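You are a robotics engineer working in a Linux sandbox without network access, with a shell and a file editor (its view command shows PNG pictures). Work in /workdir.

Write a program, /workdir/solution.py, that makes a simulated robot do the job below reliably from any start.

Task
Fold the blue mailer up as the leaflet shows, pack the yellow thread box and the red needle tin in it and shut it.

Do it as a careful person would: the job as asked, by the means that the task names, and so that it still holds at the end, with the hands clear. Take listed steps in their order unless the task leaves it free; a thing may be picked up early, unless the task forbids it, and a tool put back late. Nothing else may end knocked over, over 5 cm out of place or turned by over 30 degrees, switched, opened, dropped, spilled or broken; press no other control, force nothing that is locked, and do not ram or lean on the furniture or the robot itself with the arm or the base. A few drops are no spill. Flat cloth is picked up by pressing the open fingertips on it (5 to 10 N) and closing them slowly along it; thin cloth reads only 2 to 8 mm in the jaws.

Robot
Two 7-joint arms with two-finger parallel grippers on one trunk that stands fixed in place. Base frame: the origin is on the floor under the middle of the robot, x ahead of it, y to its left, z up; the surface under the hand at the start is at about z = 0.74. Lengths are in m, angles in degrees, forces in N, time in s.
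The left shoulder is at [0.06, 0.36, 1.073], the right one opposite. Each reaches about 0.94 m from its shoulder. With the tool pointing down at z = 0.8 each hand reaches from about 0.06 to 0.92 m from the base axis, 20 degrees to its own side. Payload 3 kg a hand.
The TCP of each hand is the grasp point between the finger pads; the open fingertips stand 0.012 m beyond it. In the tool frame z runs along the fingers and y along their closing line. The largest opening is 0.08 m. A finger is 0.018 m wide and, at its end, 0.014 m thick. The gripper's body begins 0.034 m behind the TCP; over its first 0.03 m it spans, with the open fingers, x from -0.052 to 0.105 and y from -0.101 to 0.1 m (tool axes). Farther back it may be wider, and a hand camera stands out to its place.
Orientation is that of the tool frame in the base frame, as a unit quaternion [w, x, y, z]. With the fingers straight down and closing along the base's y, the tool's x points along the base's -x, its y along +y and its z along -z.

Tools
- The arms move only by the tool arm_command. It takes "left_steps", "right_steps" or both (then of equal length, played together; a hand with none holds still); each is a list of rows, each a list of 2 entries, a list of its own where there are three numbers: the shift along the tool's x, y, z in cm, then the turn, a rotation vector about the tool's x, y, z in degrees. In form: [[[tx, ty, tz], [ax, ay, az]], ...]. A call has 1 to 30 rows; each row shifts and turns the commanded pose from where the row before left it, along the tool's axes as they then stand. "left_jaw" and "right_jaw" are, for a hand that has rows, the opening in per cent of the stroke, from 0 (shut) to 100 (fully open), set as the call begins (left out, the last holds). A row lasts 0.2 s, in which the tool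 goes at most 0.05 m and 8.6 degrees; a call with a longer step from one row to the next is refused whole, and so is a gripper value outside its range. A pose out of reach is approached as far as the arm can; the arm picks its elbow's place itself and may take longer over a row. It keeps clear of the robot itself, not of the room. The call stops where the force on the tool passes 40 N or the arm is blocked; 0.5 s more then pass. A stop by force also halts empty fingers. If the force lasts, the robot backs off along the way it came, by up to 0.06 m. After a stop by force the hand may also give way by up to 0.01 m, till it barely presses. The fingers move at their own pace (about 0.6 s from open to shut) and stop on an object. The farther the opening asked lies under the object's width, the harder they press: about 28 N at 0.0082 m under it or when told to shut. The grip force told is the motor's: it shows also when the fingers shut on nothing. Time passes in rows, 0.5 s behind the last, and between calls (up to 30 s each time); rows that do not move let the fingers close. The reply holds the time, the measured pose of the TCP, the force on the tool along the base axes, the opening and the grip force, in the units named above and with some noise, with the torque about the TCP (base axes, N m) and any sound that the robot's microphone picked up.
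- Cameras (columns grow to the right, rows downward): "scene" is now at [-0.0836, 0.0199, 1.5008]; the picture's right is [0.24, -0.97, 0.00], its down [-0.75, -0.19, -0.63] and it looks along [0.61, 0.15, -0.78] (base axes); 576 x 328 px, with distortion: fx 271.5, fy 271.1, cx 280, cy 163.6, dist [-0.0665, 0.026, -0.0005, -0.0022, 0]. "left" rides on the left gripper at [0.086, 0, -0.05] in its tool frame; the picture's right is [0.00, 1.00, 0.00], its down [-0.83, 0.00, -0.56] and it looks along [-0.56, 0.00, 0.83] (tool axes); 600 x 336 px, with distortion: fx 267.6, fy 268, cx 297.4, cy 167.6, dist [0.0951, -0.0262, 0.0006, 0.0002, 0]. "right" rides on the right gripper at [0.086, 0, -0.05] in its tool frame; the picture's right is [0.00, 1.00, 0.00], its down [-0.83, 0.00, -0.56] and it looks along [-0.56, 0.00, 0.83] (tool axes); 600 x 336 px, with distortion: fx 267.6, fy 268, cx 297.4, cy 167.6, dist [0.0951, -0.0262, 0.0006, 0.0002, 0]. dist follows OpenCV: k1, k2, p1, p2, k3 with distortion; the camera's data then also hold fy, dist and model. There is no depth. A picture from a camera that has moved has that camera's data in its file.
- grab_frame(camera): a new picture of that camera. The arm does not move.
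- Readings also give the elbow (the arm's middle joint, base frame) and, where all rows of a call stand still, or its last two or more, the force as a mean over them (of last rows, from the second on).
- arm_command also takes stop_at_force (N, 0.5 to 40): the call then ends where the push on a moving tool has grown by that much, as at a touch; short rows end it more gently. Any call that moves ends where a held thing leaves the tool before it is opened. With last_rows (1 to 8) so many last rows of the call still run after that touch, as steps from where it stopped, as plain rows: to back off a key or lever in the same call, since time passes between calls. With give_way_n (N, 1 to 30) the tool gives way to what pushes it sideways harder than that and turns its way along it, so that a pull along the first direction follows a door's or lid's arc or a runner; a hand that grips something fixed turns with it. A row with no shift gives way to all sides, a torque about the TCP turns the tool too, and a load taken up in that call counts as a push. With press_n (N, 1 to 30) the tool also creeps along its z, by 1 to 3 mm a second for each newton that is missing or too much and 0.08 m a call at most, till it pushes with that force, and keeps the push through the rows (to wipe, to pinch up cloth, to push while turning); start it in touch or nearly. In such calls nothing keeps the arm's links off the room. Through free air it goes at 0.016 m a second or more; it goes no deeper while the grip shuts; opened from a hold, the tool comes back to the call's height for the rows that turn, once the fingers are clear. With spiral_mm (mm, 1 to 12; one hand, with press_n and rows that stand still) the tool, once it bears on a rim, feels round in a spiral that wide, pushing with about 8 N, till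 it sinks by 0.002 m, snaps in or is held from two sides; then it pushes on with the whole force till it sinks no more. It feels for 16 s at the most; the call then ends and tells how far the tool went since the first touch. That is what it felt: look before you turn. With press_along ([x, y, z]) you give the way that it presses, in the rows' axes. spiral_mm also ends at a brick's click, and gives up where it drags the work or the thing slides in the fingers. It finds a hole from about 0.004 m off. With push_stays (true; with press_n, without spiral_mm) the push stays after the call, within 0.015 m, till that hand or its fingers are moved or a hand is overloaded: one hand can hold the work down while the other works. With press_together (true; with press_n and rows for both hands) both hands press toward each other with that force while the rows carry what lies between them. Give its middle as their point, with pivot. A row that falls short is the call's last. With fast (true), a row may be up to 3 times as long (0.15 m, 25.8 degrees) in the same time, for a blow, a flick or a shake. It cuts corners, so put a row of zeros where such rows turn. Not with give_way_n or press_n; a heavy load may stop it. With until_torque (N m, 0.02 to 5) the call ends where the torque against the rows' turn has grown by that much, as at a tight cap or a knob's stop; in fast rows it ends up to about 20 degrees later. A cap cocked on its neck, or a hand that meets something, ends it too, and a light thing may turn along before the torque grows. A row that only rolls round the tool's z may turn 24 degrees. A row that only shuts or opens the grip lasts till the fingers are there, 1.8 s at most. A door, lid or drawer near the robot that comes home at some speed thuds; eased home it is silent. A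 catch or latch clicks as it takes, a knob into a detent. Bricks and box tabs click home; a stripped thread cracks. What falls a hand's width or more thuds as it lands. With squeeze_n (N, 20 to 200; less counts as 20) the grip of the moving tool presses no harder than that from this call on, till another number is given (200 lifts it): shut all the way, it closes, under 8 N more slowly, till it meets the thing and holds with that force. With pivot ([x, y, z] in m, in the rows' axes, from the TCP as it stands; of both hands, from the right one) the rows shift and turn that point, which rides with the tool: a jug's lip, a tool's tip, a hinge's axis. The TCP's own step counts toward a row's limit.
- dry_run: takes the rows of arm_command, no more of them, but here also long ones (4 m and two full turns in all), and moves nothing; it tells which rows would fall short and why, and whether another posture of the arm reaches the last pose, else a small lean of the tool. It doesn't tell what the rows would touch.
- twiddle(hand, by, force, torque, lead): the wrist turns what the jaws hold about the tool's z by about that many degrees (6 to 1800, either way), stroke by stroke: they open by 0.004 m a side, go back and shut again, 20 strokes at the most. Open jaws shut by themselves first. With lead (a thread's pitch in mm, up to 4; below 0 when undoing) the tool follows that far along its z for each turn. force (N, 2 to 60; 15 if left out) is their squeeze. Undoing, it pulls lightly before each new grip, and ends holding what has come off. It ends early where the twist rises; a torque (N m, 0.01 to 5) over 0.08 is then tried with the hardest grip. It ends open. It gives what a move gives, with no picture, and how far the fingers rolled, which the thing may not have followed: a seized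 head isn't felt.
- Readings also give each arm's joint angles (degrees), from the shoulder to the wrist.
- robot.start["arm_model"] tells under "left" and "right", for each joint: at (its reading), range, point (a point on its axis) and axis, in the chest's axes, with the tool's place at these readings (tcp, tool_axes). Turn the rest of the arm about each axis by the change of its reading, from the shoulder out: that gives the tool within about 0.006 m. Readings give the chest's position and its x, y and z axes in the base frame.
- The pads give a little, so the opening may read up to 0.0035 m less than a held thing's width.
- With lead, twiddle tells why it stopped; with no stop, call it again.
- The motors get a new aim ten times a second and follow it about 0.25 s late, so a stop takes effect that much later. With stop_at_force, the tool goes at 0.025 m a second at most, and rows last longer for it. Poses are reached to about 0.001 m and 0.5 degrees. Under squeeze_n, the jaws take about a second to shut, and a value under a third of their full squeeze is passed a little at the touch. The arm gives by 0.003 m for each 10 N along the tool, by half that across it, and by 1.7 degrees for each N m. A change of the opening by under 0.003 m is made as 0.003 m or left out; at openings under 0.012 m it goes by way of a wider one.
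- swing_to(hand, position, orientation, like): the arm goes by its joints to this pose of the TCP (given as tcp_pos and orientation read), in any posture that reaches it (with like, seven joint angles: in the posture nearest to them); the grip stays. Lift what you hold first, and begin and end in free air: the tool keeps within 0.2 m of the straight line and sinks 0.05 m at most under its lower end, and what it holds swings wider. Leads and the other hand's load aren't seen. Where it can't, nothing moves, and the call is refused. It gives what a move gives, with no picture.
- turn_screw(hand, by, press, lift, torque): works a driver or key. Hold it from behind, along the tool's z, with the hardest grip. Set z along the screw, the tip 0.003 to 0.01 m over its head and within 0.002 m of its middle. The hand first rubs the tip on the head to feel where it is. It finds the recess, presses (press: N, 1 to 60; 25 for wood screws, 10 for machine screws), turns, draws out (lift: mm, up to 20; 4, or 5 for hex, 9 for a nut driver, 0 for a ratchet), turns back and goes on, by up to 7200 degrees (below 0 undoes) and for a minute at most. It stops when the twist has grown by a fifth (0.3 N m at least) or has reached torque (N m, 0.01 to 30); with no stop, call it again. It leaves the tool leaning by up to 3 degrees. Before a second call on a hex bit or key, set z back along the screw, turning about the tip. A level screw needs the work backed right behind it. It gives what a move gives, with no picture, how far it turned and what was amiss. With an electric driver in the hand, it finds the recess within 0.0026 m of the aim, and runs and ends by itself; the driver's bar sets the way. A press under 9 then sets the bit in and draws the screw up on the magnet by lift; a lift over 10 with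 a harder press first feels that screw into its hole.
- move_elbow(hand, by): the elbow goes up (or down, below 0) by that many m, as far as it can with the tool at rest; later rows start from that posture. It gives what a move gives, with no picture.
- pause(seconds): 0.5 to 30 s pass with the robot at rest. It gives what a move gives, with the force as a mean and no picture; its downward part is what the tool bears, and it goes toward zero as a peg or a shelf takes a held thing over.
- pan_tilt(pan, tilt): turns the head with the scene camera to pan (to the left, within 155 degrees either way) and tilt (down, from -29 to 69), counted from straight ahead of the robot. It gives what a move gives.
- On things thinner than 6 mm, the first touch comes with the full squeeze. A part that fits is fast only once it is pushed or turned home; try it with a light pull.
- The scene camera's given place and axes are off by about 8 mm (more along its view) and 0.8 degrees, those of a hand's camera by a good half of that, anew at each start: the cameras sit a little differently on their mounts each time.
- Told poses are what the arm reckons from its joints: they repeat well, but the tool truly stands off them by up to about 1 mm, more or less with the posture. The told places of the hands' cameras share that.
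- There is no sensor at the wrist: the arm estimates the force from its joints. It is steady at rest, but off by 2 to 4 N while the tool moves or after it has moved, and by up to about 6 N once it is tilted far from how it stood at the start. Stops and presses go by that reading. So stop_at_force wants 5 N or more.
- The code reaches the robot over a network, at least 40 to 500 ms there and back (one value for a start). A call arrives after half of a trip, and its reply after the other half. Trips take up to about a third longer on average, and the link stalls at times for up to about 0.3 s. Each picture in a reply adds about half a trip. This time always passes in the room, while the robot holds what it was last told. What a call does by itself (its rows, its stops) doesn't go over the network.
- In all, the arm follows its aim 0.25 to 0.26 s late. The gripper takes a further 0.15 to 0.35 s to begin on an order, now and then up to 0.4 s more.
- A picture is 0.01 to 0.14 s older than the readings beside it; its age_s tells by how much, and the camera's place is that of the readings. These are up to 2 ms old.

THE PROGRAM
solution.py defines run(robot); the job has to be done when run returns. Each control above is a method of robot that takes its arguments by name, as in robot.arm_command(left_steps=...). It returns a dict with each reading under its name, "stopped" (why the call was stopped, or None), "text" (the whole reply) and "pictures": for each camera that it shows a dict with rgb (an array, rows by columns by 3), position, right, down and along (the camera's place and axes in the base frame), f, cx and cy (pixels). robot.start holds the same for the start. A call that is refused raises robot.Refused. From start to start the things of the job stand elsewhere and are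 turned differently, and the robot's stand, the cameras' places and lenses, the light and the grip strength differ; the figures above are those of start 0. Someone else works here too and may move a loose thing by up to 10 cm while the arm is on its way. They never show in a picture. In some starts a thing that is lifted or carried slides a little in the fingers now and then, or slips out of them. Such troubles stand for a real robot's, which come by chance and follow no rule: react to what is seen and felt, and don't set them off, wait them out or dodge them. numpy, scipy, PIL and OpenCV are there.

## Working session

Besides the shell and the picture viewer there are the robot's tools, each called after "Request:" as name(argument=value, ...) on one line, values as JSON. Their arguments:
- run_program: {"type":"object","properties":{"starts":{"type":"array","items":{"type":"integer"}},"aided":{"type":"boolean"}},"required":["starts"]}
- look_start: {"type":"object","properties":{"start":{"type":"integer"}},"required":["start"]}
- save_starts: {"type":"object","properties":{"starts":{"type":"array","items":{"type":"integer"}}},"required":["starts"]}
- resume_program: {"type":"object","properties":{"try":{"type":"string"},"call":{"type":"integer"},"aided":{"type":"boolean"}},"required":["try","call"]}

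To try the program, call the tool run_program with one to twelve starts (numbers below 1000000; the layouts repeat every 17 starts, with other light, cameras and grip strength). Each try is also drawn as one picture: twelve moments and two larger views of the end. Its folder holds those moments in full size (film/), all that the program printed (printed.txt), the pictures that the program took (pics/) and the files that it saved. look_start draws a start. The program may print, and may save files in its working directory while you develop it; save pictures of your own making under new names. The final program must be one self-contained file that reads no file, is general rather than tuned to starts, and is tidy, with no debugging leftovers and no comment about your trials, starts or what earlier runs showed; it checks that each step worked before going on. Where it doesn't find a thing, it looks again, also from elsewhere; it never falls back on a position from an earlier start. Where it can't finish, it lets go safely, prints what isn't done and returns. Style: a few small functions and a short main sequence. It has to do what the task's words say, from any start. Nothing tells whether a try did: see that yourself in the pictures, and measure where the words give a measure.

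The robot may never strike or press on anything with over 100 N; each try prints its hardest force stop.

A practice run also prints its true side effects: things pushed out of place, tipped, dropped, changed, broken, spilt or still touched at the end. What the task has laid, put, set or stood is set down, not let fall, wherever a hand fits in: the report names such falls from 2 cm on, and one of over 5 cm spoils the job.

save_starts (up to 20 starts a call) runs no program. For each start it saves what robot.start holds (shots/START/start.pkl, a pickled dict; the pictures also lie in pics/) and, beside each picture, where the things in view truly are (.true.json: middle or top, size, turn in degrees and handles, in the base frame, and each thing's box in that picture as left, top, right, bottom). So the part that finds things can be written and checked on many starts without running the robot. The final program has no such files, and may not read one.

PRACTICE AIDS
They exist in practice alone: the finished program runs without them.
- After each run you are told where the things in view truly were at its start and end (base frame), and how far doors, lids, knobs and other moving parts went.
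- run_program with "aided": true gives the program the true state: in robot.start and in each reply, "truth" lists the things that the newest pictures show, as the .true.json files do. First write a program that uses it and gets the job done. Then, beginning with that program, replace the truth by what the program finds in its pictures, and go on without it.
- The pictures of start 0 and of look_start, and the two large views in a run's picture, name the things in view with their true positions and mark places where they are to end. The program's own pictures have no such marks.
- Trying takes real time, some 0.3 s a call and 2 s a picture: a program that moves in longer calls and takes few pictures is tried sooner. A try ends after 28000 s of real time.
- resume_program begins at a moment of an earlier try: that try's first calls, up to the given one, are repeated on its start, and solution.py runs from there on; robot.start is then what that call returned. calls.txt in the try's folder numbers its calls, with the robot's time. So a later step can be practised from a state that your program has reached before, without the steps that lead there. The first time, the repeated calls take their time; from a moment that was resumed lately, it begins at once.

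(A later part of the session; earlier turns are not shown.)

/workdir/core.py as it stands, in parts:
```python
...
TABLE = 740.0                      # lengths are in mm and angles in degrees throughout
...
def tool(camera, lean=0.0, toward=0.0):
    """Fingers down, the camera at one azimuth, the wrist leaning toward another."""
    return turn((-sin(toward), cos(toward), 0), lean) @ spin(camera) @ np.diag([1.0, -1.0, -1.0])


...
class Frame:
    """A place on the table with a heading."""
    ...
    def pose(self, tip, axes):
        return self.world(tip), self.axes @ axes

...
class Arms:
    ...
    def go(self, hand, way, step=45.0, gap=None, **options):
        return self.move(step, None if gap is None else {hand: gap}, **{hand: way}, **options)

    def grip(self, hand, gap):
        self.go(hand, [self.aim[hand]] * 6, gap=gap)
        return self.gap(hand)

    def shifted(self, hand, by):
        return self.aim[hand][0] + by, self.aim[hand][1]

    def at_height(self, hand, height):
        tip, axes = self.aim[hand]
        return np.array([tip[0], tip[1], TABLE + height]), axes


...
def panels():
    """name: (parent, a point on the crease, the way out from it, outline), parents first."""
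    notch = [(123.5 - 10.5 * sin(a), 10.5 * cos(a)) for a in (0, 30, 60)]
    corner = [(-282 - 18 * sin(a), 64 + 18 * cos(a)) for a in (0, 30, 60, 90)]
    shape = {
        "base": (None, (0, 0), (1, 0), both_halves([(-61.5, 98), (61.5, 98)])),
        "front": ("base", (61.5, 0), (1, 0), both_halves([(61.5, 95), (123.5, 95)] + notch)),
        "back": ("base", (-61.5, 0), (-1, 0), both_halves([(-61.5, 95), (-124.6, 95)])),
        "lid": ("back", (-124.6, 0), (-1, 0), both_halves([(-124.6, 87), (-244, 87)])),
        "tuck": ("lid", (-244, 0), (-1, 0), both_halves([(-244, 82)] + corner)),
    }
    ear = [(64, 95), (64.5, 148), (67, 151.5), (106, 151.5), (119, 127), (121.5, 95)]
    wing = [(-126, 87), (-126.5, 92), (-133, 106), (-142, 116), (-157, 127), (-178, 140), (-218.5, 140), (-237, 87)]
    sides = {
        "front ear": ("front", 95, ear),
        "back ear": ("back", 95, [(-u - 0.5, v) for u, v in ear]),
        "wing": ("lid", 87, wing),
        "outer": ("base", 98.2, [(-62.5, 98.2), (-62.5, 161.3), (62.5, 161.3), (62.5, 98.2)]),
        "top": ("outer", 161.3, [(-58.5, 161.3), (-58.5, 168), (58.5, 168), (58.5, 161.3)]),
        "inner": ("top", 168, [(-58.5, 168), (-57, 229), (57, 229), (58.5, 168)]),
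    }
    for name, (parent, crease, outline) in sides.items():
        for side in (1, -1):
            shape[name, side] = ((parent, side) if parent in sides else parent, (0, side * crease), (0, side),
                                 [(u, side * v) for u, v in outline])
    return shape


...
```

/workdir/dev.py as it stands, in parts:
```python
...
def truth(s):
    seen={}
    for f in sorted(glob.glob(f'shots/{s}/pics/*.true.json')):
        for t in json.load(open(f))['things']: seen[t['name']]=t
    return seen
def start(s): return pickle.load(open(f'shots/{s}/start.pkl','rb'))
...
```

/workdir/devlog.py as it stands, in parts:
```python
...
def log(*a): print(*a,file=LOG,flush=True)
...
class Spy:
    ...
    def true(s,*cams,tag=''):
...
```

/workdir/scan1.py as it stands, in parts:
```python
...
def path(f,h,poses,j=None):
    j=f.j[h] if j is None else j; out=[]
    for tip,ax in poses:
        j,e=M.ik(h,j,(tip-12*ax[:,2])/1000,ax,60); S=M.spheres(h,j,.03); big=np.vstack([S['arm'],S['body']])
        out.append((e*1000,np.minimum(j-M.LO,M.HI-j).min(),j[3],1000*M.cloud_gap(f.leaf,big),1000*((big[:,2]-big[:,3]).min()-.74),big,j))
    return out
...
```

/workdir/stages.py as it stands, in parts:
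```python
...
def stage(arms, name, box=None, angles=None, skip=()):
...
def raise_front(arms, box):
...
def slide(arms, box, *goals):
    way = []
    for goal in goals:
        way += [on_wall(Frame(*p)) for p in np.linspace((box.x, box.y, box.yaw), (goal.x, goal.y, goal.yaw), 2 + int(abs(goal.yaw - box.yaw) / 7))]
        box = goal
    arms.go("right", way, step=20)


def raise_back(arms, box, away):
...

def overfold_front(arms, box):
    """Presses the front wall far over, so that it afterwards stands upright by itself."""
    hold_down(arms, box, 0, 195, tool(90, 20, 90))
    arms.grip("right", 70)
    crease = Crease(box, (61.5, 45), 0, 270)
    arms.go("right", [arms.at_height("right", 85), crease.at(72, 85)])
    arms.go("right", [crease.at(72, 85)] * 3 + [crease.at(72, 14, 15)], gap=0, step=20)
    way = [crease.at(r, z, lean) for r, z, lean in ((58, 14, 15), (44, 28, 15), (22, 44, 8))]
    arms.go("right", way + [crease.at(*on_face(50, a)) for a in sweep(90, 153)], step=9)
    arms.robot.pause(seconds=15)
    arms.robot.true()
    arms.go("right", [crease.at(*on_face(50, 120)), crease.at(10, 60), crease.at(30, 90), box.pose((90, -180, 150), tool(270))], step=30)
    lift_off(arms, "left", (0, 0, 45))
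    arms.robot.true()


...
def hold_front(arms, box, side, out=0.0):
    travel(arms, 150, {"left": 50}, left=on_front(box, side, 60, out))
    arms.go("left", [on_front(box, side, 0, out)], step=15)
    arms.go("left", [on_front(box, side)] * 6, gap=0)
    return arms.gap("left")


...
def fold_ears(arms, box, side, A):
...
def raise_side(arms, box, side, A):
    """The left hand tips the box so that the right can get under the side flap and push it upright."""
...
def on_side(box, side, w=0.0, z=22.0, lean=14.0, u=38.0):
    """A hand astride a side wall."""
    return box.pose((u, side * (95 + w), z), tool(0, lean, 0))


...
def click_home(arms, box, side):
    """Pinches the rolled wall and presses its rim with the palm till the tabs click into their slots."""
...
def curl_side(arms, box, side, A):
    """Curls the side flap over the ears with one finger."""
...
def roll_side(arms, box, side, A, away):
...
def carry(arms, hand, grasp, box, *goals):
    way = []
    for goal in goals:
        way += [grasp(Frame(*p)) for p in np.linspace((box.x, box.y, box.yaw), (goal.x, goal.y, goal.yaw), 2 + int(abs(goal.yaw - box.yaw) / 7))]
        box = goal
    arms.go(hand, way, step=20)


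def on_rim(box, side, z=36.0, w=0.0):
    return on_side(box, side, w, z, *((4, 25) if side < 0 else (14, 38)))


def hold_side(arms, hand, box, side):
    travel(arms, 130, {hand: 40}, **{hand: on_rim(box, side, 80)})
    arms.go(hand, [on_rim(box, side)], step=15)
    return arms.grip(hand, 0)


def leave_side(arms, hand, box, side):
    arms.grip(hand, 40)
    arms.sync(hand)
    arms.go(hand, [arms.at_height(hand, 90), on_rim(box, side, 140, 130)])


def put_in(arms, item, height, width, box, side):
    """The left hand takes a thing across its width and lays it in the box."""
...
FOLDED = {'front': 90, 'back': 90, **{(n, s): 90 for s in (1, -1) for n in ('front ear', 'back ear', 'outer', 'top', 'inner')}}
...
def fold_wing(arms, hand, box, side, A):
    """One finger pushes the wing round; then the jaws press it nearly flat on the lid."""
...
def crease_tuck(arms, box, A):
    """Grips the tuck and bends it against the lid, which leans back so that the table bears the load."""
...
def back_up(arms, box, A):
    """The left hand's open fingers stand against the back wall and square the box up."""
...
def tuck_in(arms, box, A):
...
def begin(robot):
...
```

```bash
cd /workdir && for f in exp_back.py exp_side.py exp_pack.py exp_close.py exp2.py check.py fake.py model.py dev.py lg.sh sheet.py scan3.py; do echo "#### $f"; cat $f; done
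```

```text
#### exp_back.py


def run(robot):
    robot, arms, look, box, L = begin(robot)
    stage(arms, 'front', box)
    arms.go('right', [box.pose((100, -150, 220), tool(270))])
    if not raise_front(arms, box) and type(robot.r).__name__ != 'Fake': return
    robot.true()
    stage(arms, 'slide', box)
    away = ((L[0] + 250, L[1] - 130, 1050), tool(120))
    arms.go('left', [arms.shifted('left', box.axes @ (0, 130, 110)), away])
    out = Frame(690, L[1] - 390, 0)
    slide(arms, box, out)
    box = out
    stage(arms, 'back', box)
    robot.true()
    raise_back(arms, box, away)
#### exp_side.py


def run(robot):
    robot, arms, look, box, L = begin(robot)
    fake = type(robot.r).__name__ == 'Fake'
    away = ((L[0] + 250, L[1] - 130, 1050), tool(120))
    if fake:
        box = Frame(690, L[1] - 390, 0)
        arms.move(left=[away], right=[on_wall(box)], jaws={'right': 3})
    A = dict(front=90, back=68)
    stage(arms, 'drag', box)
    D = Frame(L[0] + 200, L[1] - 390, 0)
    slide(arms, box, D)
    box = look(D)
    stage(arms, 'handover', box, A)
    log('gap', hold_front(arms, box, -1))
    arms.grip('right', 40)
    arms.go('right', [arms.at_height('right', 100), box.pose((90, -180, 150), tool(270))])
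    box = look(box)
    fold_ears(arms, box, -1, A)
    raise_side(arms, box, -1, A)
    roll_side(arms, box, -1, A)
#### exp_pack.py


def experiment(robot):
    robot, arms, look, box, L = begin(robot)
    fake = type(robot.r).__name__ == 'Fake'
    away = ((L[0] + 250, L[1] - 130, 1050), tool(120))
    if fake:
        box = Frame(L[0] + 290, L[1] - 390, 180)
        arms.move(left=[away], right=[box.pose((60, 180, 250), tool(0))])
    box.yaw = box.yaw % 360; box = Frame(box.x, box.y, box.yaw)
    A = dict(FOLDED)
    stage(arms, 'toP', box, A)
    log('gap', hold_side(arms, 'right', box, 1))
    P = Frame(L[0] + 255, min(-110, L[1] - 230), 180)
    stage(arms, 'carry', box)
    arms.go('left', [((L[0] + 250, L[1] + 60, 1000), tool(180))])
    carry(arms, 'right', lambda b: on_rim(b, 1), box, P)
    leave_side(arms, 'right', P, 1)
    arms.go('right', [on_rim(P, 1, 160, 220)])
    box = look(P)
    for name, side in (('yellow thread box', 1), ('red needle tin', -1)):
        if not fake: robot.true('left')
        t = (robot.r.T if fake else robot.things).get(name, {'centre': [(L[0] + 240) / 1000, (L[1] + 60) / 1000, .753], 'yaw': 0, 'size': [.1, .05, .02]})
        log(t)
        c = 1000 * np.array(t['centre']); size = 1000 * np.array(t['size'])
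        yaw = t['yaw'] + (0 if size[0] > size[1] else 90)
        put_in(arms, Frame(c[0], c[1], (yaw - 50) % 180 + 50), c[2] - TABLE + size[2] / 2, min(size[:2]), box, side)
    box = look(box)
    stage(arms, 'holdL', box, A)
    log('gap', hold_side(arms, 'left', box, -1))
    fold_wing(arms, 'right', box, 1, A)
    stage(arms, 'swap', box, A)
    leave_side(arms, 'left', box, -1)
    log('gap', hold_side(arms, 'right', box, 1))
    fold_wing(arms, 'left', box, -1, A)
    stage(arms, 'toQ', box)
    arms.go('left', [((L[0] + 300, L[1] + 60, 1000), tool(180))])
    Q = Frame(610, L[1] - 390, 250)
    carry(arms, 'right', lambda b: on_rim(b, 1), box, Q)
    stage(arms, 'leave', Q, A)
    leave_side(arms, 'right', Q, 1)
    box = look(Q)
    swing_lid(arms, box, A)
    box = look(box)
    tuck_in(arms, box, A)
    press_shut(arms, box)
#### exp_close.py


def experiment(robot):
    robot, arms, look, box, L = begin(robot)
    fake = type(robot.r).__name__ == 'Fake'
    away = ((L[0] + 250, L[1] - 130, 1050), tool(120))
    if fake:
        box = Frame(L[0] + 290, L[1] - 390, 180)
        arms.move(left=[away], right=[box.pose((60, 180, 250), tool(0))])
    box.yaw = box.yaw % 360; box = Frame(box.x, box.y, box.yaw)
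    A = dict(FOLDED)
    stage(arms, 'toP', box, A)
    log('gap', hold_side(arms, 'right', box, 1))
    P = Frame(L[0] + 255, min(-110, L[1] - 230), 180)
    stage(arms, 'carry', box)
    arms.go('left', [((L[0] + 250, L[1] + 60, 1000), tool(180))])
    carry(arms, 'right', lambda b: on_rim(b, 1), box, P)
    leave_side(arms, 'right', P, 1)
    arms.go('right', [on_rim(P, 1, 160, 220)])
    box = look(P)
    for name, side in (('yellow thread box', 1), ('red needle tin', -1)):
        if not fake: robot.true('left')
        t = (robot.r.T if fake else robot.things).get(name, {'centre': [(L[0] + 240) / 1000, (L[1] + 60) / 1000, .753], 'yaw': 0, 'size': [.1, .05, .02]})
        log(t)
        c = 1000 * np.array(t['centre']); size = 1000 * np.array(t['size'])
        yaw = t['yaw'] + (0 if size[0] > size[1] else 90)
        put_in(arms, Frame(c[0], c[1], (yaw - 50) % 180 + 50), c[2] - TABLE + size[2] / 2, min(size[:2]), box, side)
    box = look(box)
    stage(arms, 'holdL', box, A)
    log('gap', hold_side(arms, 'left', box, -1))
    fold_wing(arms, 'right', box, 1, A)
    stage(arms, 'swap', box, A)
    leave_side(arms, 'left', box, -1)
    log('gap', hold_side(arms, 'right', box, 1))
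    fold_wing(arms, 'left', box, -1, A)
    stage(arms, 'toQ', box)
    arms.go('left', [((L[0] + 300, L[1] + 60, 1000), tool(180))])
    Q = Frame(min(L[0] + 280, 660), min(-110, L[1] - 250), 270)
    carry(arms, 'right', lambda b: on_rim(b, 1), box, Q)
    stage(arms, 'leave', Q, A)
    leave_side(arms, 'right', Q, 1)
    box = look(Q)
    crease_tuck(arms, box, A)
    box = look(box)
    box = back_up(arms, box, A)
    tuck_in(arms, box, A)
#### exp2.py


def experiment(robot):
    robot, arms, look, box, L = begin(robot)
    fake = type(robot.r).__name__ == 'Fake'
    away = ((L[0] + 250, L[1] - 130, 1050), tool(120))
    if fake:
        box = Frame(L[0] + 290, L[1] - 390, 180)
        arms.move(left=[away], right=[box.pose((60, 180, 250), tool(0))])
    box.yaw = box.yaw % 360; box = Frame(box.x, box.y, box.yaw)
    A = dict(FOLDED)
    tuck_in(arms, box, A)
#### check.py
import sys,runpy,os,fake
from multiprocessing import Pool
def one(n):
    f=fake.Fake(n); runpy.run_path('solution.py')['run'](f)
    if 'where' in sys.argv:
        for k,w in f.where.items():
            if f.res[k[0]][k[1]+'box']<5: print(k,round(f.res[k[0]][k[1]+'box']),'box',w[0],'tool',w[1],'tip',w[2])
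    return n,f.res,f.t
if __name__=='__main__':
    S=[int(a) for a in sys.argv[1:] if a.isdigit()] or [0,4,5,7,10,12,13]
    with Pool(2) as p: R=p.map(one,S)
    fake.summary({n:r for n,r,t in R},'all' in sys.argv); print('time',R[0][2])
#### fake.py
"""Runs a program on the kinematic stand-in and reports clearances per stage."""
import numpy as np, sys, cv2
from scipy.spatial.transform import Rotation as Rot
from scipy.spatial import cKDTree
import model as M, dev, core
_pts={}
def panel_pts(name):
    if name not in _pts:
        poly=np.array(core.PANELS[name][3],np.float32); lo,hi=poly.min(0),poly.max(0)
        G=[(u,v) for u in np.linspace(lo[0],hi[0],int((hi[0]-lo[0])/5)+2) for v in np.linspace(lo[1],hi[1],int((hi[1]-lo[1])/5)+2) if cv2.pointPolygonTest(poly,(float(u),float(v)),True)>-.5]
        _pts[name]=np.c_[G,np.full(len(G),1.5)]
    return _pts[name]
def box_cloud(frame,angles,skip=()):
    pl=core.placed_panels(angles)
    return np.vstack([frame.world(panel_pts(n)@pl[n][0].T+pl[n][1]) for n in core.PANELS if n not in skip])/1000
LEAF={1:([.37,.18],90),9:([.34,.18],90)}
class Fake:
    class Refused(Exception): pass
    def __init__(s,n):
        s.start=dev.start(n); s.T=dev.truth(n); s.j={h:np.array(s.start[h+'_joint angles']) for h in core.HANDS}
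        s.cmd={h:(M.frames(h,s.j[h])[-1][:3,3],M.frames(h,s.j[h])[-1][:3,:3]) for h in core.HANDS}
        s.g={h:.08 for h in core.HANDS}; L=s.T.get('mailer leaflet'); s.L=(L['centre'],L['yaw']) if L else LEAF[n]
        s.leaf=cKDTree(M.leaflet_pts(*s.L)); s.res={}; s.where={}; s.stage='start'; s.t=0; s.box=None; s.sph={h:M.spheres(h,s.j[h],.08) for h in core.HANDS}
    def note(s,k,v):
        d=s.res.setdefault(s.stage,{}); d[k]=min(d.get(k,1e9),v)
    def set_box(s,frame,angles,skip=()): s.frame=frame; s.box=cKDTree(box_cloud(frame,angles,skip))
    def arm_command(s,**k):
        hs=[h for h in core.HANDS if h+'_steps' in k]; N=len(k[hs[0]+'_steps']); assert N<=30
        for h in hs:
            if h+'_jaw' in k: s.g[h]=k[h+'_jaw']*.0008; assert 0<=k[h+'_jaw']<=100
        for i in range(N):
            for h in hs:
                t,a=k[h+'_steps'][i]; assert np.linalg.norm(t)<=5 and np.linalg.norm(a)<=8.6,(t,a)
                p,R=s.cmd[h]; s.cmd[h]=(p+R@np.array(t)/100,R@Rot.from_rotvec(np.radians(a)).as_matrix())
                s.j[h],e=M.ik(h,s.j[h],*s.cmd[h]); S=s.sph[h]=M.spheres(h,s.j[h],s.g[h]); H=h[0].upper()
                s.note(H+'err',-e*1000); s.note(H+'lim',np.minimum(s.j[h]-M.LO,M.HI-s.j[h]).min()); s.note(H+'j4',s.j[h][3])
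                big=np.vstack([S['arm'],S['body']])
                s.note(H+'leaf',1000*M.cloud_gap(s.leaf,np.vstack([big,S['fing']]))); s.note(H+'tab',1000*((big[:,2]-big[:,3]).min()-.74))
                if s.box:
                    d,i=s.box.query(big[:,:3]); d=d-big[:,3]; m=d.argmin()
                    if d[m]*1000<s.res[s.stage].get(H+'box',1e9): s.where[s.stage,H]=(s.frame.local(1000*s.box.data[i[m]]).round(),((big[m,:3]-s.cmd[h][0])@s.cmd[h][1]*1000).round(),s.frame.local(1000*(s.cmd[h][0]+.012*s.cmd[h][1][:,2])).round())
                    s.note(H+'box',1000*d[m])
            s.note('hands',1000*M.gap(*[np.vstack([s.sph[h]['arm'],s.sph[h]['body'],s.sph[h]['fing'][::6]]) for h in core.HANDS]))
        s.t+=N*.2+.8; return s.reply()
    def reply(s):
        r={'stopped':None,'text':'','time_s':s.t}
        for h in core.HANDS:
            p,R=s.cmd[h]; q=Rot.from_matrix(R).as_quat()
            r.update({h+'_tcp_pos':list(p),h+'_orientation':[q[3],*q[:3]],h+'_wrist_force':[0,0,20],h+'_finger_gap':s.g[h],h+'_joint angles':list(s.j[h])})
        return r
    def pause(s,**k): return s.reply()
    def pan_tilt(s,**k): return s.reply()
    def grab_frame(s,**k): return {}
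LIMS={'err':-1,'lim':10,'j4':42,'leaf':35,'tab':12,'box':10,'hands':25}
def summary(results,all=False):
    stages=list(dict.fromkeys(st for r in results.values() for st in r))
    for st in stages:
        o=[]
        for k in dict.fromkeys(k for r in results.values() for k in r.get(st,{})):
            v,n=min((r[st][k],n) for n,r in results.items() if k in r.get(st,{}))
            if all or v<LIMS[k if k=='hands' else k[1:]]: o.append(f'{k}={v:.0f}(s{n})')
        print(f'{st:14s}',*o)
#### model.py
"""Offline kinematic stand-in for the robot: IK, joint limits, clearances (dev only)."""
import numpy as np, pickle
from scipy.spatial.transform import Rotation as Rot
from scipy.spatial import cKDTree
def dh(a,d,al,th):
    ca,sa,ct,st=np.cos(al),np.sin(al),np.cos(th),np.sin(th)
    return np.array([[ct,-st,0,a],[st*ca,ct*ca,-sa,-d*sa],[st*sa,ct*sa,ca,d*ca],[0,0,0,1]])
P=np.pi/2
DH=[(0,.333,0),(0,0,-P),(0,.316,P),(.0825,0,P),(-.0825,.384,-P),(0,0,P),(.088,0,P)]
LO=np.array([-164,-99,-164,6,-164,-33,-209.]);HI=np.array([164,99,164,174,164,179,119.])
def sgn(h): s=1 if h=='right' else -1; return np.array([s,1,s,-1,s,-1,s])
def frames(h,j):
    q=np.radians(np.array(j)*sgn(h)+[0,0,0,0,0,180,0])
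    T=np.eye(4);T[:3,3]=[.06,.36 if h=='left' else -.36,.74];out=[]
    for (a,d,al),t in zip(DH,q): T=T@dh(a,d,al,t); out.append(T)
    out.append(T@dh(0,.207,0,np.pi)); return out
def ik(h,j,p,R,it=30):
    j=np.array(j,float)
    for _ in range(it):
        F=frames(h,j);T=F[-1]
        e=np.r_[p-T[:3,3],0.3*Rot.from_matrix(R@T[:3,:3].T).as_rotvec()]
        if np.linalg.norm(e)<2e-4: break
        J=np.array([np.r_[np.cross(f[:3,2],T[:3,3]-f[:3,3]),0.3*f[:3,2]]*s for f,s in zip(F[:7],sgn(h))]).T
        for k in range(2):
            dq=np.degrees(J.T@np.linalg.solve(J@J.T+1e-4*np.eye(6),e))
            bad=((j+dq>HI)|(j+dq<[-164,-99,-164,27,-164,-33,-209]))
            if not bad.any(): break
            J[:,bad]=0
        dq*=min(1,10/max(1e-9,abs(dq).max()))
        j=np.clip(j+dq,LO,HI)
    return j,np.linalg.norm(e)
def line(a,b,r,n): return [(*(np.array(a)+(np.array(b)-a)*t),r) for t in np.linspace(0,1,n)]
LINKS={1:line([0,0,-.06],[0,0,.06],.065,3)+line([0,0,0],[0,-.2,0],.06,5),
 2:line([0,0,-.2],[0,0,-.06],.06,4)+line([.0825,0,0],[.0825,.06,0],.055,2),
 3:line([0,0,0],[0,0,.06],.055,2)+line([-.0825,.06,0],[-.0825,.12,0],.06,2),
 4:line([0,0,-.26],[0,0.02,-.2],.057,3)+line([0,.06,-.19],[0,.09,-.06],.035,6)+line([0,.05,0],[0,.08,0],.05,2),
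 5:line([0,0,0],[0,0,.01],.05,1)+line([.088,-.01,0],[.088,.04,0],.047,3)+[(.044,0,0,.045)],
 6:line([0,0,.045],[0,0,.07],.044,2)}
def box(lo,hi,r):
    ax=[np.linspace(a+r,b-r,max(1,int(np.ceil((b-a-2*r)/(1.2*r)))+1)) for a,b in zip(lo,hi)]
    G=np.stack(np.meshgrid(*ax),-1).reshape(-1,3); return np.c_[G,np.full(len(G),r)]
BODY=np.vstack([box([-21,-101,-112],[21,101,-34],8),box([-52,-17,-83],[-20,17,-48],5),box([-20,-90,-150],[20,90,-110],15),
   [(93,0,-66,20)],line([25,0,-92],[80,0,-70],8,6)])/1000
def fingers(g):
    o=[]
    for s in (1,-1):
        for lo,hi in (([-9,0,-6],[9,14,12]),([-9,6,-16],[9,20,-6]),([-10,12,-34],[10,26,-16])):
            b=box(lo,hi,3); b[:,1]=s*(b[:,1]+g*500); o.append(b)
    return np.vstack(o)/1000
def spheres(h,j,g):
    F=frames(h,j);parts={}
    tf=lambda T,S:np.c_[np.array(S)[:,:3]@T[:3,:3].T+T[:3,3],np.array(S)[:,3]]
    parts['arm']=np.vstack([tf(F[k],S) for k,S in LINKS.items()]);parts['body']=tf(F[7],BODY);parts['fing']=tf(F[7],fingers(g))
    return parts
def gap(A,B):
    d=np.linalg.norm(A[:,None,:3]-B[None,:,:3],axis=2)-A[:,3:]-B[:,3]; return d.min()
def leaflet_pts(c,yaw):
    t,y=np.meshgrid(np.linspace(0,1,30),np.linspace(-.21,.21,43))
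    Q=np.stack([.096-.129*t,y,.265*t],-1).reshape(-1,3)
    return Q@Rot.from_euler('z',yaw-90,degrees=True).as_matrix().T+[c[0],c[1],.74]
def cloud_gap(tree,S): return (tree.query(S[:,:3])[0]-S[:,3]).min()
if __name__=='__main__':
    d=pickle.load(open('shots/0/start.pkl','rb'))
    for h in ('left','right'):
        T=frames(h,d[h+'_joint angles'])[-1]; print(T.round(3),d[h+'_tcp_pos'])
    print(frames('left',[10.9, 16.6, 13.0, 112.2, 69.3, 50.5, -114.1])[-1].round(3))
#### dev.py
import numpy as np, cv2, pickle, json
from scipy.spatial.transform import Rotation as Rot
def rot(ax,deg): return Rot.from_euler(ax,deg,degrees=True).as_matrix()
def project(pic,P):
    P=np.asarray(P,float)-pic['position']
    z=P@pic['along']; x=P@pic['right']/z; y=P@pic['down']/z
    k1,k2,p1,p2,k3=pic['dist']; r=x*x+y*y; g=1+k1*r+k2*r*r+k3*r**3
    return np.stack([pic['f']*(x*g+2*p1*x*y+p2*(r+2*x*x))+pic['cx'],pic['fy']*(y*g+p1*(r+2*y*y)+2*p2*x*y)+pic['cy']],-1)
def loadpic(base):
    p=json.load(open(base+'.json')); p={k:(np.array(v) if isinstance(v,list) else v) for k,v in p.items()}
    p['rgb']=cv2.imread(base+'.png')[...,::-1].copy(); return p
def ortho(pic,O,U,V,ur,vr,res):
    u,v=np.meshgrid(np.arange(*ur,res),np.arange(*vr,res))
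    P=O+u[...,None]*U+v[...,None]*V
    q=project(pic,P).astype(np.float32)
    return cv2.remap(pic['rgb'][...,::-1].copy(),q[...,0],q[...,1],cv2.INTER_CUBIC)
def grid(im,ur,vr,res,step=0.01):
    im=im.copy()
    for a in np.arange(np.ceil(ur[0]/step)*step,ur[1],step):
        for b in np.arange(np.ceil(vr[0]/step)*step,vr[1],step):
            x,y=int(round((a-ur[0])/res)),int(round((b-vr[0])/res))
            big=abs(round(a/step))%5==0 and abs(round(b/step))%5==0
            cv2.circle(im,(x,y),2 if big else 1,(0,0,255) if big else (0,255,255),-1)
            if big: cv2.putText(im,f'{a*1000:.0f},{b*1000:.0f}',(x+3,y-3),0,0.4,(255,255,255))
    return im
import glob
def truth(s):
    seen={}
    for f in sorted(glob.glob(f'shots/{s}/pics/*.true.json')):
        for t in json.load(open(f))['things']: seen[t['name']]=t
    return seen
def start(s): return pickle.load(open(f'shots/{s}/start.pkl','rb'))
def ray(pic,px):
    K=np.array([[pic['f'],0,pic['cx']],[0,pic['fy'],pic['cy']],[0,0,1]])
    n=cv2.undistortPoints(np.array(px,float).reshape(-1,1,2),K,np.array(pic['dist'],float)).reshape(-1,2)
    return n[:,:1]*pic['right']+n[:,1:]*pic['down']+pic['along']
def onz(pic,px,z):
    d=ray(pic,px); return pic['position']+d*((z-pic['position'][2])/d[:,2:])
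#### lg.sh
cat $(ls -d runs/* | tail -1)/log.txt | sed -E 's/[fb]e[-+]=90 //g; s/O[-+]=90 //g'"$1"
#### sheet.py
import sys,glob,cv2,numpy as np,os
def last(): return sorted(glob.glob('/workdir/runs/*'))[-1]
if __name__=='__main__':
    d=sorted(glob.glob(f'/workdir/runs/{sys.argv[1]}*'))[0] if sys.argv[1]!='-' else last()
    cols=int(sys.argv[2]); sc=float(sys.argv[3]); fs=[]
    for pat in sys.argv[4:]: fs+=sorted(glob.glob(f'{d}/{pat}'))
    ims=[]
    for f in fs:
        im=cv2.resize(cv2.imread(f),(int(600*sc),int(336*sc)),interpolation=cv2.INTER_CUBIC if sc>1 else cv2.INTER_AREA)
        cv2.putText(im,os.path.basename(f)[:-4],(4,16),0,0.55,(0,0,255),2); ims.append(im)
    while len(ims)%cols: ims.append(np.zeros_like(ims[0]))
    cv2.imwrite('/workdir/pics/a.png',np.vstack([np.hstack(ims[i:i+cols]) for i in range(0,len(ims),cols)]))
#### scan3.py
import sys,runpy,fake,numpy as np,itertools,model as M
from multiprocessing import Pool
src=open('core.py').read()+open('devlog.py').read()+open('stages.py').read()
def one(a):
    n,dx,y,yaw,cam=a
    G={}; exec(src.replace('tool(270, lid','tool(%d, lid'%cam).replace('0, z), tool(270))','0, z), tool(%d))'%cam),G)
    f=fake.Fake(n); robot,arms,look,box,L=G['begin'](f); Q=G['Frame'](L[0]+dx,min(y,L[1]-250),yaw); A=dict(G['FOLDED'])
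    arms.move(left=[((L[0]+300,L[1]+60,1000),G['tool'](180))],right=[G['on_rim'](G['Frame'](600,-200,180),1,140,100)])
    arms.move(right=[G['on_rim'](Q,1,140,0)])
    G['crease_tuck'](arms,Q,A); j=f.j['right'].round()
    G['tuck_in'](arms,G['back_up'](arms,Q,A),A)
    o=[]
    for st,r in f.res.items():
        o+=[f'{st}:{k}={v:.0f}' for k,v in r.items() if st!='start' and v<fake.LIMS[k if k=='hands' else k[1:]] and k!='hands']
    return a,j,o
if __name__=='__main__':
    print(M.LO,M.HI)
    with Pool(2) as p:
        for r in p.imap(one,itertools.product([8],[230,290],[-110],[250,270,285],[270,90])): print(*r)
```

View /workdir/start0/pics/000_scene.png

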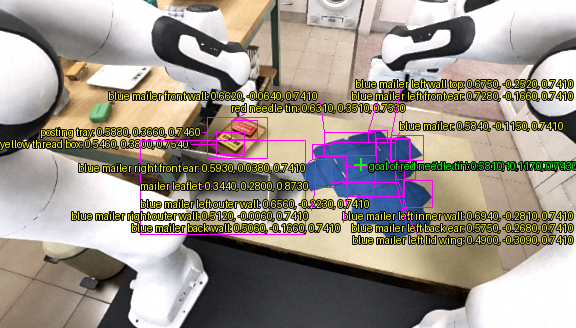

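```bash
cd /workdir && cat > /tmp/lay.py <<'E'
import sys; sys.path.insert(0,'/workdir')
import dev,numpy as np,cv2
ims=[]
for s in range(17):
    T=dev.truth(s); st=dev.start(s)
    L=T.get('mailer leaflet'); m=T['blue mailer']; t=T.get('posting tray'); y=T.get('yellow thread box'); r=T.get('red needle tin')
    f=lambda a:'-' if not a else '(%4.0f,%4.0f,%4.0f)'%(a['centre'][0]*1000,a['centre'][1]*1000,a['yaw'])
    print(s,'L',f(L),'M',f(m),'T',f(t),'Y',f(y),'R',f(r),'| l',np.round(np.array(st['left_tcp_pos'])*1000),'r',np.round(np.array(st['right_tcp_pos'])*1000),st['head pan, tilt'])
    ims.append(cv2.resize(st['pictures']['scene']['rgb'][...,::-1],(480,273),interpolation=cv2.INTER_AREA))
cv2.imwrite('pics/a.png',np.vstack([np.hstack(ims[i:i+4]) for i in range(0,16,4)]))
print(dev.truth(0)['posting tray'],dev.truth(0)['mailer leaflet'])
E
python3 /tmp/lay.py; ls -l --time-style=full-iso runs | tail -8; ls runs/064*
```

```text
0 L ( 344, 280,  90) M ( 584,-115, 123) T ( 588, 366,  71) Y ( 546, 380,  68) R ( 631, 351,  75) | l [463. 327. 995.] r [ 671. -167.  980.] [13.9, 50.9]
1 L - M ( 684,-203,  72) T ( 590, 250,-101) Y ( 634, 242,-104) R ( 546, 259, -97) | l [647. 203. 988.] r [ 624. -285.  992.] [2.6, 47.0]
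2 L ( 339, 238,  92) M ( 650,-157, 117) T ( 589, 271, -64) Y ( 630, 291, -67) R ( 548, 252, -60) | l [ 510.  279. 1054.] r [ 515. -210. 1074.] [-2.6, 49.3]
3 L ( 383, 193,  90) M ( 666,-219,  86) T ( 619, 259,   3) Y ( 617, 304,   0) R ( 621, 214,   7) | l [ 614.  224. 1040.] r [ 473. -225.  994.] [-3.8, 46.8]
4 L ( 372,  85,  90) M ( 637,-314,  69) T ( 622, 182,-109) Y ( 665, 167,-112) R ( 579, 197,-105) | l [596. 167. 999.] r [ 512. -351.  987.] [-11.6, 48.5]
5 L ( 373, 285,  92) M ( 690,-123,  72) T ( 623, 363, -50) Y ( 657, 392, -53) R ( 588, 334, -46) | l [ 524.  277. 1078.] r [ 666. -154. 1059.] [4.7, 46.0]
6 L ( 322, 185,  90) M ( 630,-211,  91) T ( 552, 269,   3) Y ( 549, 314,   0) R ( 554, 224,   7) | l [ 536.  228. 1045.] r [ 476. -226. 1077.] [6.9, 50.1]
7 L ( 322,  85,  90) M ( 628,-319, 103) T ( 584, 100, -93) Y ( 629,  98, -96) R ( 539, 103, -89) | l [ 409.   36. 1048.] r [ 420. -300.  997.] [-15.5, 49.4]
8 L ( 328, 241,  93) M ( 589,-159,  85) T ( 586, 305, 116) Y ( 545, 286, 113) R ( 626, 325, 120) | l [460. 227. 988.] r [ 605. -175.  983.] [-0.4, 48.3]
9 L - M ( 640,-213, 101) T ( 588, 261,-141) Y ( 616, 226,-144) R ( 559, 296,-137) | l [ 624.  293. 1070.] r [ 475. -268.  973.] [0.6, 48.0]
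10 L ( 375,  81,  87) M ( 637,-321, 105) T ( 617, 147,  84) Y ( 572, 151,  81) R ( 662, 142,  88) | l [479.  76. 980.] r [ 471. -375. 1051.] [-4.7, 47.9]
11 L ( 336, 183,  87) M ( 659,-204,  87) T ( 583, 259,  72) Y ( 540, 273,  69) R ( 625, 246,  76) | l [ 540.  211. 1033.] r [ 505. -220. 1024.] [-3.6, 48.8]
12 L ( 444, 178,  89) M ( 723,-212,  73) T - Y ( 724, 288, -68) R ( 643, 250, -61) | l [ 534.  266. 1082.] r [ 597. -270. 1013.] [-3.0, 45.0]
13 L ( 439, 125,  91) M ( 687,-242,  97) T ( 680, 206,-160) Y ( 695, 163,-163) R ( 665, 248,-156) | l [ 626.  145. 1064.] r [ 524. -243.  986.] [-5.4, 45.8]
14 L ( 367, 279,  90) M ( 654,-115,  96) T - Y ( 635, 323,-177) R ( 626, 412,-170) | l [ 558.  333. 1073.] r [ 581. -219.  986.] [2.8, 45.5]
15 L ( 341, 179,  90) M ( 602,-197,  99) T ( 577, 194,  75) Y ( 534, 206,  72) R ( 620, 182,  79) | l [ 609.  226. 1059.] r [ 592. -281. 1050.] [1.3, 49.0]
16 L ( 321, 229,  91) M ( 606,-151,  73) T ( 568, 270,  -4) Y ( 571, 315,  -7) R ( 565, 225,   0) | l [ 523.  262. 1028.] r [ 521. -264. 1022.] [6.1, 50.0]
{'name': 'posting tray', 'centre': [0.588, 0.366, 0.746], 'size': [0.15, 0.2, 0.013], 'yaw': 71.0, 'tilt': 0, 'foot_top_z': [0.74, 0.753], 'box': [207, 117, 267, 158]} {'name': 'mailer leaflet', 'centre': [0.344, 0.28, 0.873], 'size': [0.42, 0.193, 0.265], 'yaw': 90.0, 'tilt': 0, 'foot_top_z': [0.74, 1.005], 'box': [140, 140, 305, 234]}
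drwxr-xr-x 4 agent agent 4096 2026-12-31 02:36:33.554369043 +0000 057_start8
drwxr-xr-x 4 agent agent 4096 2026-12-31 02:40:45.870378265 +0000 058_start8
drwxr-xr-x 4 agent agent 4096 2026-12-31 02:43:58.910385321 +0000 059_start8
drwxr-xr-x 4 agent agent 4096 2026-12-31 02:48:57.046396217 +0000 060_start8
drwxr-xr-x 4 agent agent 4096 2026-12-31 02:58:57.346418158 +0000 061_start8
drwxr-xr-x 4 agent agent 4096 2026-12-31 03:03:14.678427563 +0000 062_start8
drwxr-xr-x 4 agent agent 4096 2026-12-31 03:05:24.482432307 +0000 063_start8
drwxr-xr-x 4 agent agent 4096 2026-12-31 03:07:37.486437169 +0000 064_start8
calls.txt
film
film.png
joints.txt
log.txt
pics
printed.txt
s001_scene.png
s004_scene.png
s006_scene.png
s008_scene.png
s010_scene.png
s012_scene.png
s015_scene.png
s017_scene.png
s021_scene.png
s023_scene.png
s025_scene.png
s028_scene.png
s030_scene.png
s031_right.png
solution.py
```

View /workdir/pics/a.png

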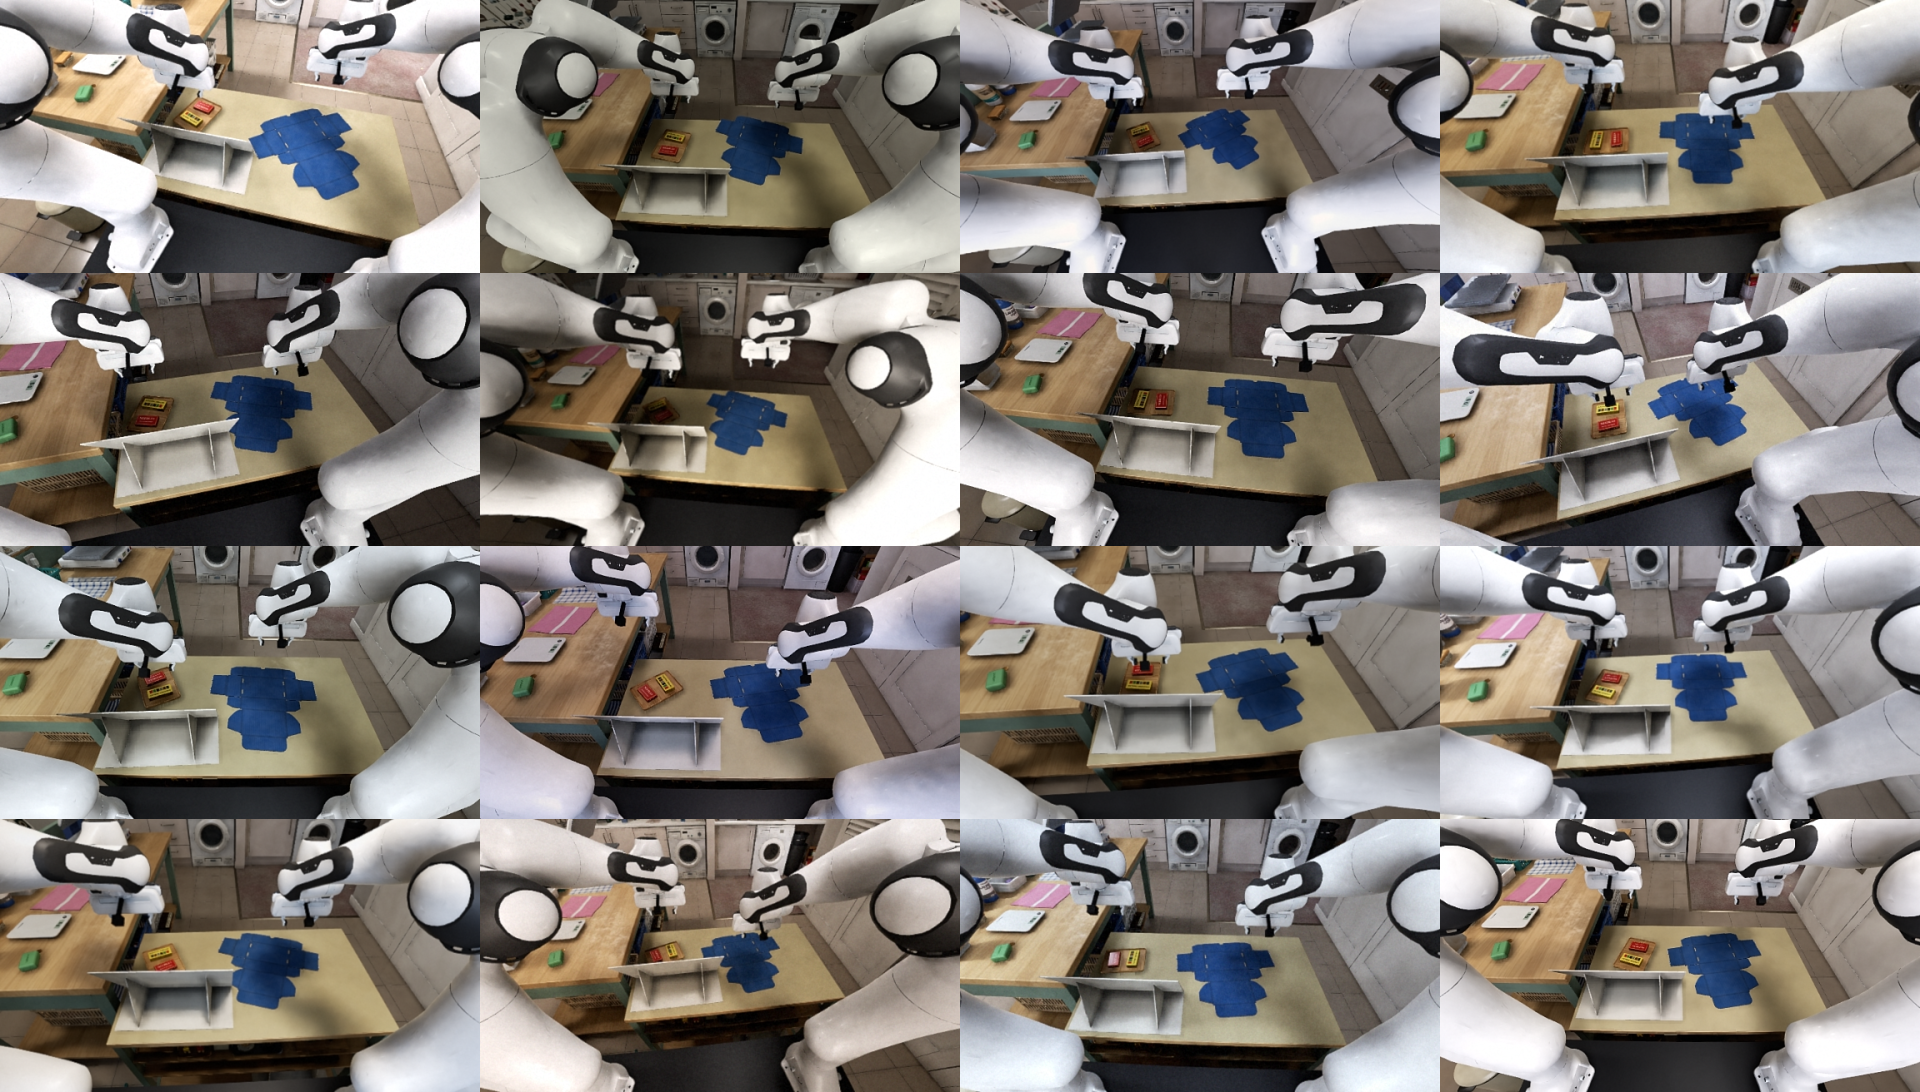

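```bash
cd /workdir && cat > whole.py <<'E'


def places(L):
    x, y = L[:2]
    return dict(flip=Frame(max(720, x + 290), y - 390, 0), D=Frame(x + 200, y - 380, 0), turn=Frame(x + 240, y - 400, 0),
                C=Frame(x + 255, min(-110, y - 240), -180), Q=Frame(min(x + 280, 635), min(-110, y - 250), 270))


def experiment(robot):
    robot, arms, look, box, L = begin(robot)
    fake = type(robot.r).__name__ == 'Fake'
    place = places(L)
    away = ((L[0] + 250, L[1] - 130, 1050), tool(120))
    stage(arms, 'front', box)
    arms.go('right', [box.pose((100, -150, 220), tool(270))])
    box = look(box)
    if not raise_front(arms, box) and not fake: return
    robot.true()
    stage(arms, 'slide', box)
    arms.go('left', [arms.shifted('left', box.axes @ (0, 130, 110)), away])
    slide(arms, box, place['flip'])
    box = place['flip']
    stage(arms, 'back', box)
    robot.true()
    raise_back(arms, box, away)
    A = dict(front=90, back=68)
    stage(arms, 'drag', box)
    slide(arms, box, place['D'])
    robot.frame = place['D']
    box = look(place['D'])
    stage(arms, 'overfold', box, A, ['front', ('front ear', 1), ('front ear', -1)])
    overfold_front(arms, box)
    for side in (-1, 1):
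        box = look(box)
        stage(arms, 'handover%d' % side, box, A)
        log('gap', hold_front(arms, box, side))
        box = look(box)
        fold_ears(arms, box, side, A)
        raise_side(arms, box, side, A)
        curl_side(arms, box, side, A)
        roll_side(arms, box, side, A, away)
        if side < 0:
            stage(arms, 'turn', box)
            grasp = lambda b: on_side(b, -1, 0, 30)
            T = place['turn']
            carry(arms, 'right', grasp, box, T, Frame(T.x + 30, T.y, -180), place['C'])
            box = Frame(place['C'].x, place['C'].y, 180)
            robot.frame = box
            box = look(box)
        stage(arms, 'click%d' % side, box, A)
        if side < 0: arms.go('left', [((L[0] + 250, L[1] + 60, 1050), tool(120))])
        try:
            click_home(arms, box, side)
        except Trouble:
            if not fake: raise
        arms.grip('right', 50)
        arms.go('right', [arms.at_height('right', 110), box.pose((90, 180, 150), tool(60 if side < 0 else 0))])
    A = dict(FOLDED)
    arms.go('right', [on_rim(box, 1, 160, 220)])
    box = look(box)
    for name, side in (('yellow thread box', 1), ('red needle tin', -1)):
        if not fake:
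            arms.go('left', [((L[0] + 250, L[1] + 60, 1000), tool(180))])
            robot.true('left')
        t = (robot.r.T if fake else robot.things)[name]
        c = 1000 * np.array(t['centre']); size = 1000 * np.array(t['size'])
        yaw = t['yaw'] + (0 if size[0] > size[1] else 90)
        put_in(arms, Frame(c[0], c[1], (yaw - 50) % 180 + 50), c[2] - TABLE + size[2] / 2, min(size[:2]), box, side)
    box = look(box)
    stage(arms, 'holdL', box, A)
    log('gap', hold_side(arms, 'left', box, -1))
    fold_wing(arms, 'right', box, 1, A)
    stage(arms, 'swap', box, A)
    leave_side(arms, 'left', box, -1)
    log('gap', hold_side(arms, 'right', box, 1))
    fold_wing(arms, 'left', box, -1, A)
    stage(arms, 'toQ', box)
    arms.go('left', [((L[0] + 300, L[1] + 60, 1000), tool(180))])
    Q = place['Q']
    carry(arms, 'right', lambda b: on_rim(b, 1), box, Q)
    stage(arms, 'leave', Q, A)
    leave_side(arms, 'right', Q, 1)
    box = look(Q)
    crease_tuck(arms, box, A)
    box = look(box)
    box = back_up(arms, box, A)
    tuck_in(arms, box, A)
E
cat core.py devlog.py stages.py whole.py > solution.py; time OMP_NUM_THREADS=1 python3 check.py 0 4 5 7 10 12 13 14
```

```text
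front          Rerr=-42(s12) Rj4=27(s12) hands=2(s0) Lleaf=16(s13)
slide          Lleaf=3(s0) hands=23(s10)
back           Lleaf=-29(s12) Rerr=-28(s10) Rlim=0(s12)
drag          
overfold       Lleaf=18(s5) Rerr=-13(s12) Rj4=31(s12)
handover-1     Lj4=33(s13) Lleaf=-3(s13) Lbox=7(s0)
to ears-1     
fe-1           Rtab=8(s14) Rbox=9(s14)
be-1           Rtab=8(s12) Rbox=6(s7)
under-1        Lj4=32(s13) Lleaf=-3(s13) Lbox=7(s0)
curl-1         hands=22(s7)
prop           Lj4=32(s13) Lleaf=-3(s13) hands=22(s7)
roll-1         Rbox=4(s14)
turn           Rleaf=9(s13) hands=8(s7)
click-1        hands=16(s7) Rleaf=9(s13) Rbox=-8(s7)
handover1      Lleaf=28(s13) Lbox=6(s0)
to ears1      
fe1            Rtab=9(s7) Rbox=9(s12)
be1            Rtab=9(s7) Rbox=7(s7)
under1         Lleaf=28(s13) Lbox=-10(s7)
curl1          hands=22(s0)
roll1          Rbox=4(s7) hands=-21(s7) Lleaf=28(s13) Lbox=6(s5)
click1         Rbox=-8(s7) hands=-18(s7)
pick1          Lleaf=25(s10)
place1         Lerr=-4(s12) Lj4=27(s12) Lleaf=3(s12) Lbox=4(s14)
pick-1         Lleaf=32(s12)
place-1        Lbox=4(s0)
holdL         
wing1         
swap          
wing-1         Lleaf=-8(s14)
toQ           
leave          Rerr=-9(s12) Rj4=30(s4)
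crease         Rerr=-22(s12) Rj4=27(s10)
backstop       Lleaf=24(s12)
push           hands=10(s0)
bend           hands=16(s14)
shut          
time 565.2000000000002
real	6m5.758s
user	9m34.343s
sys	1m21.328s
```

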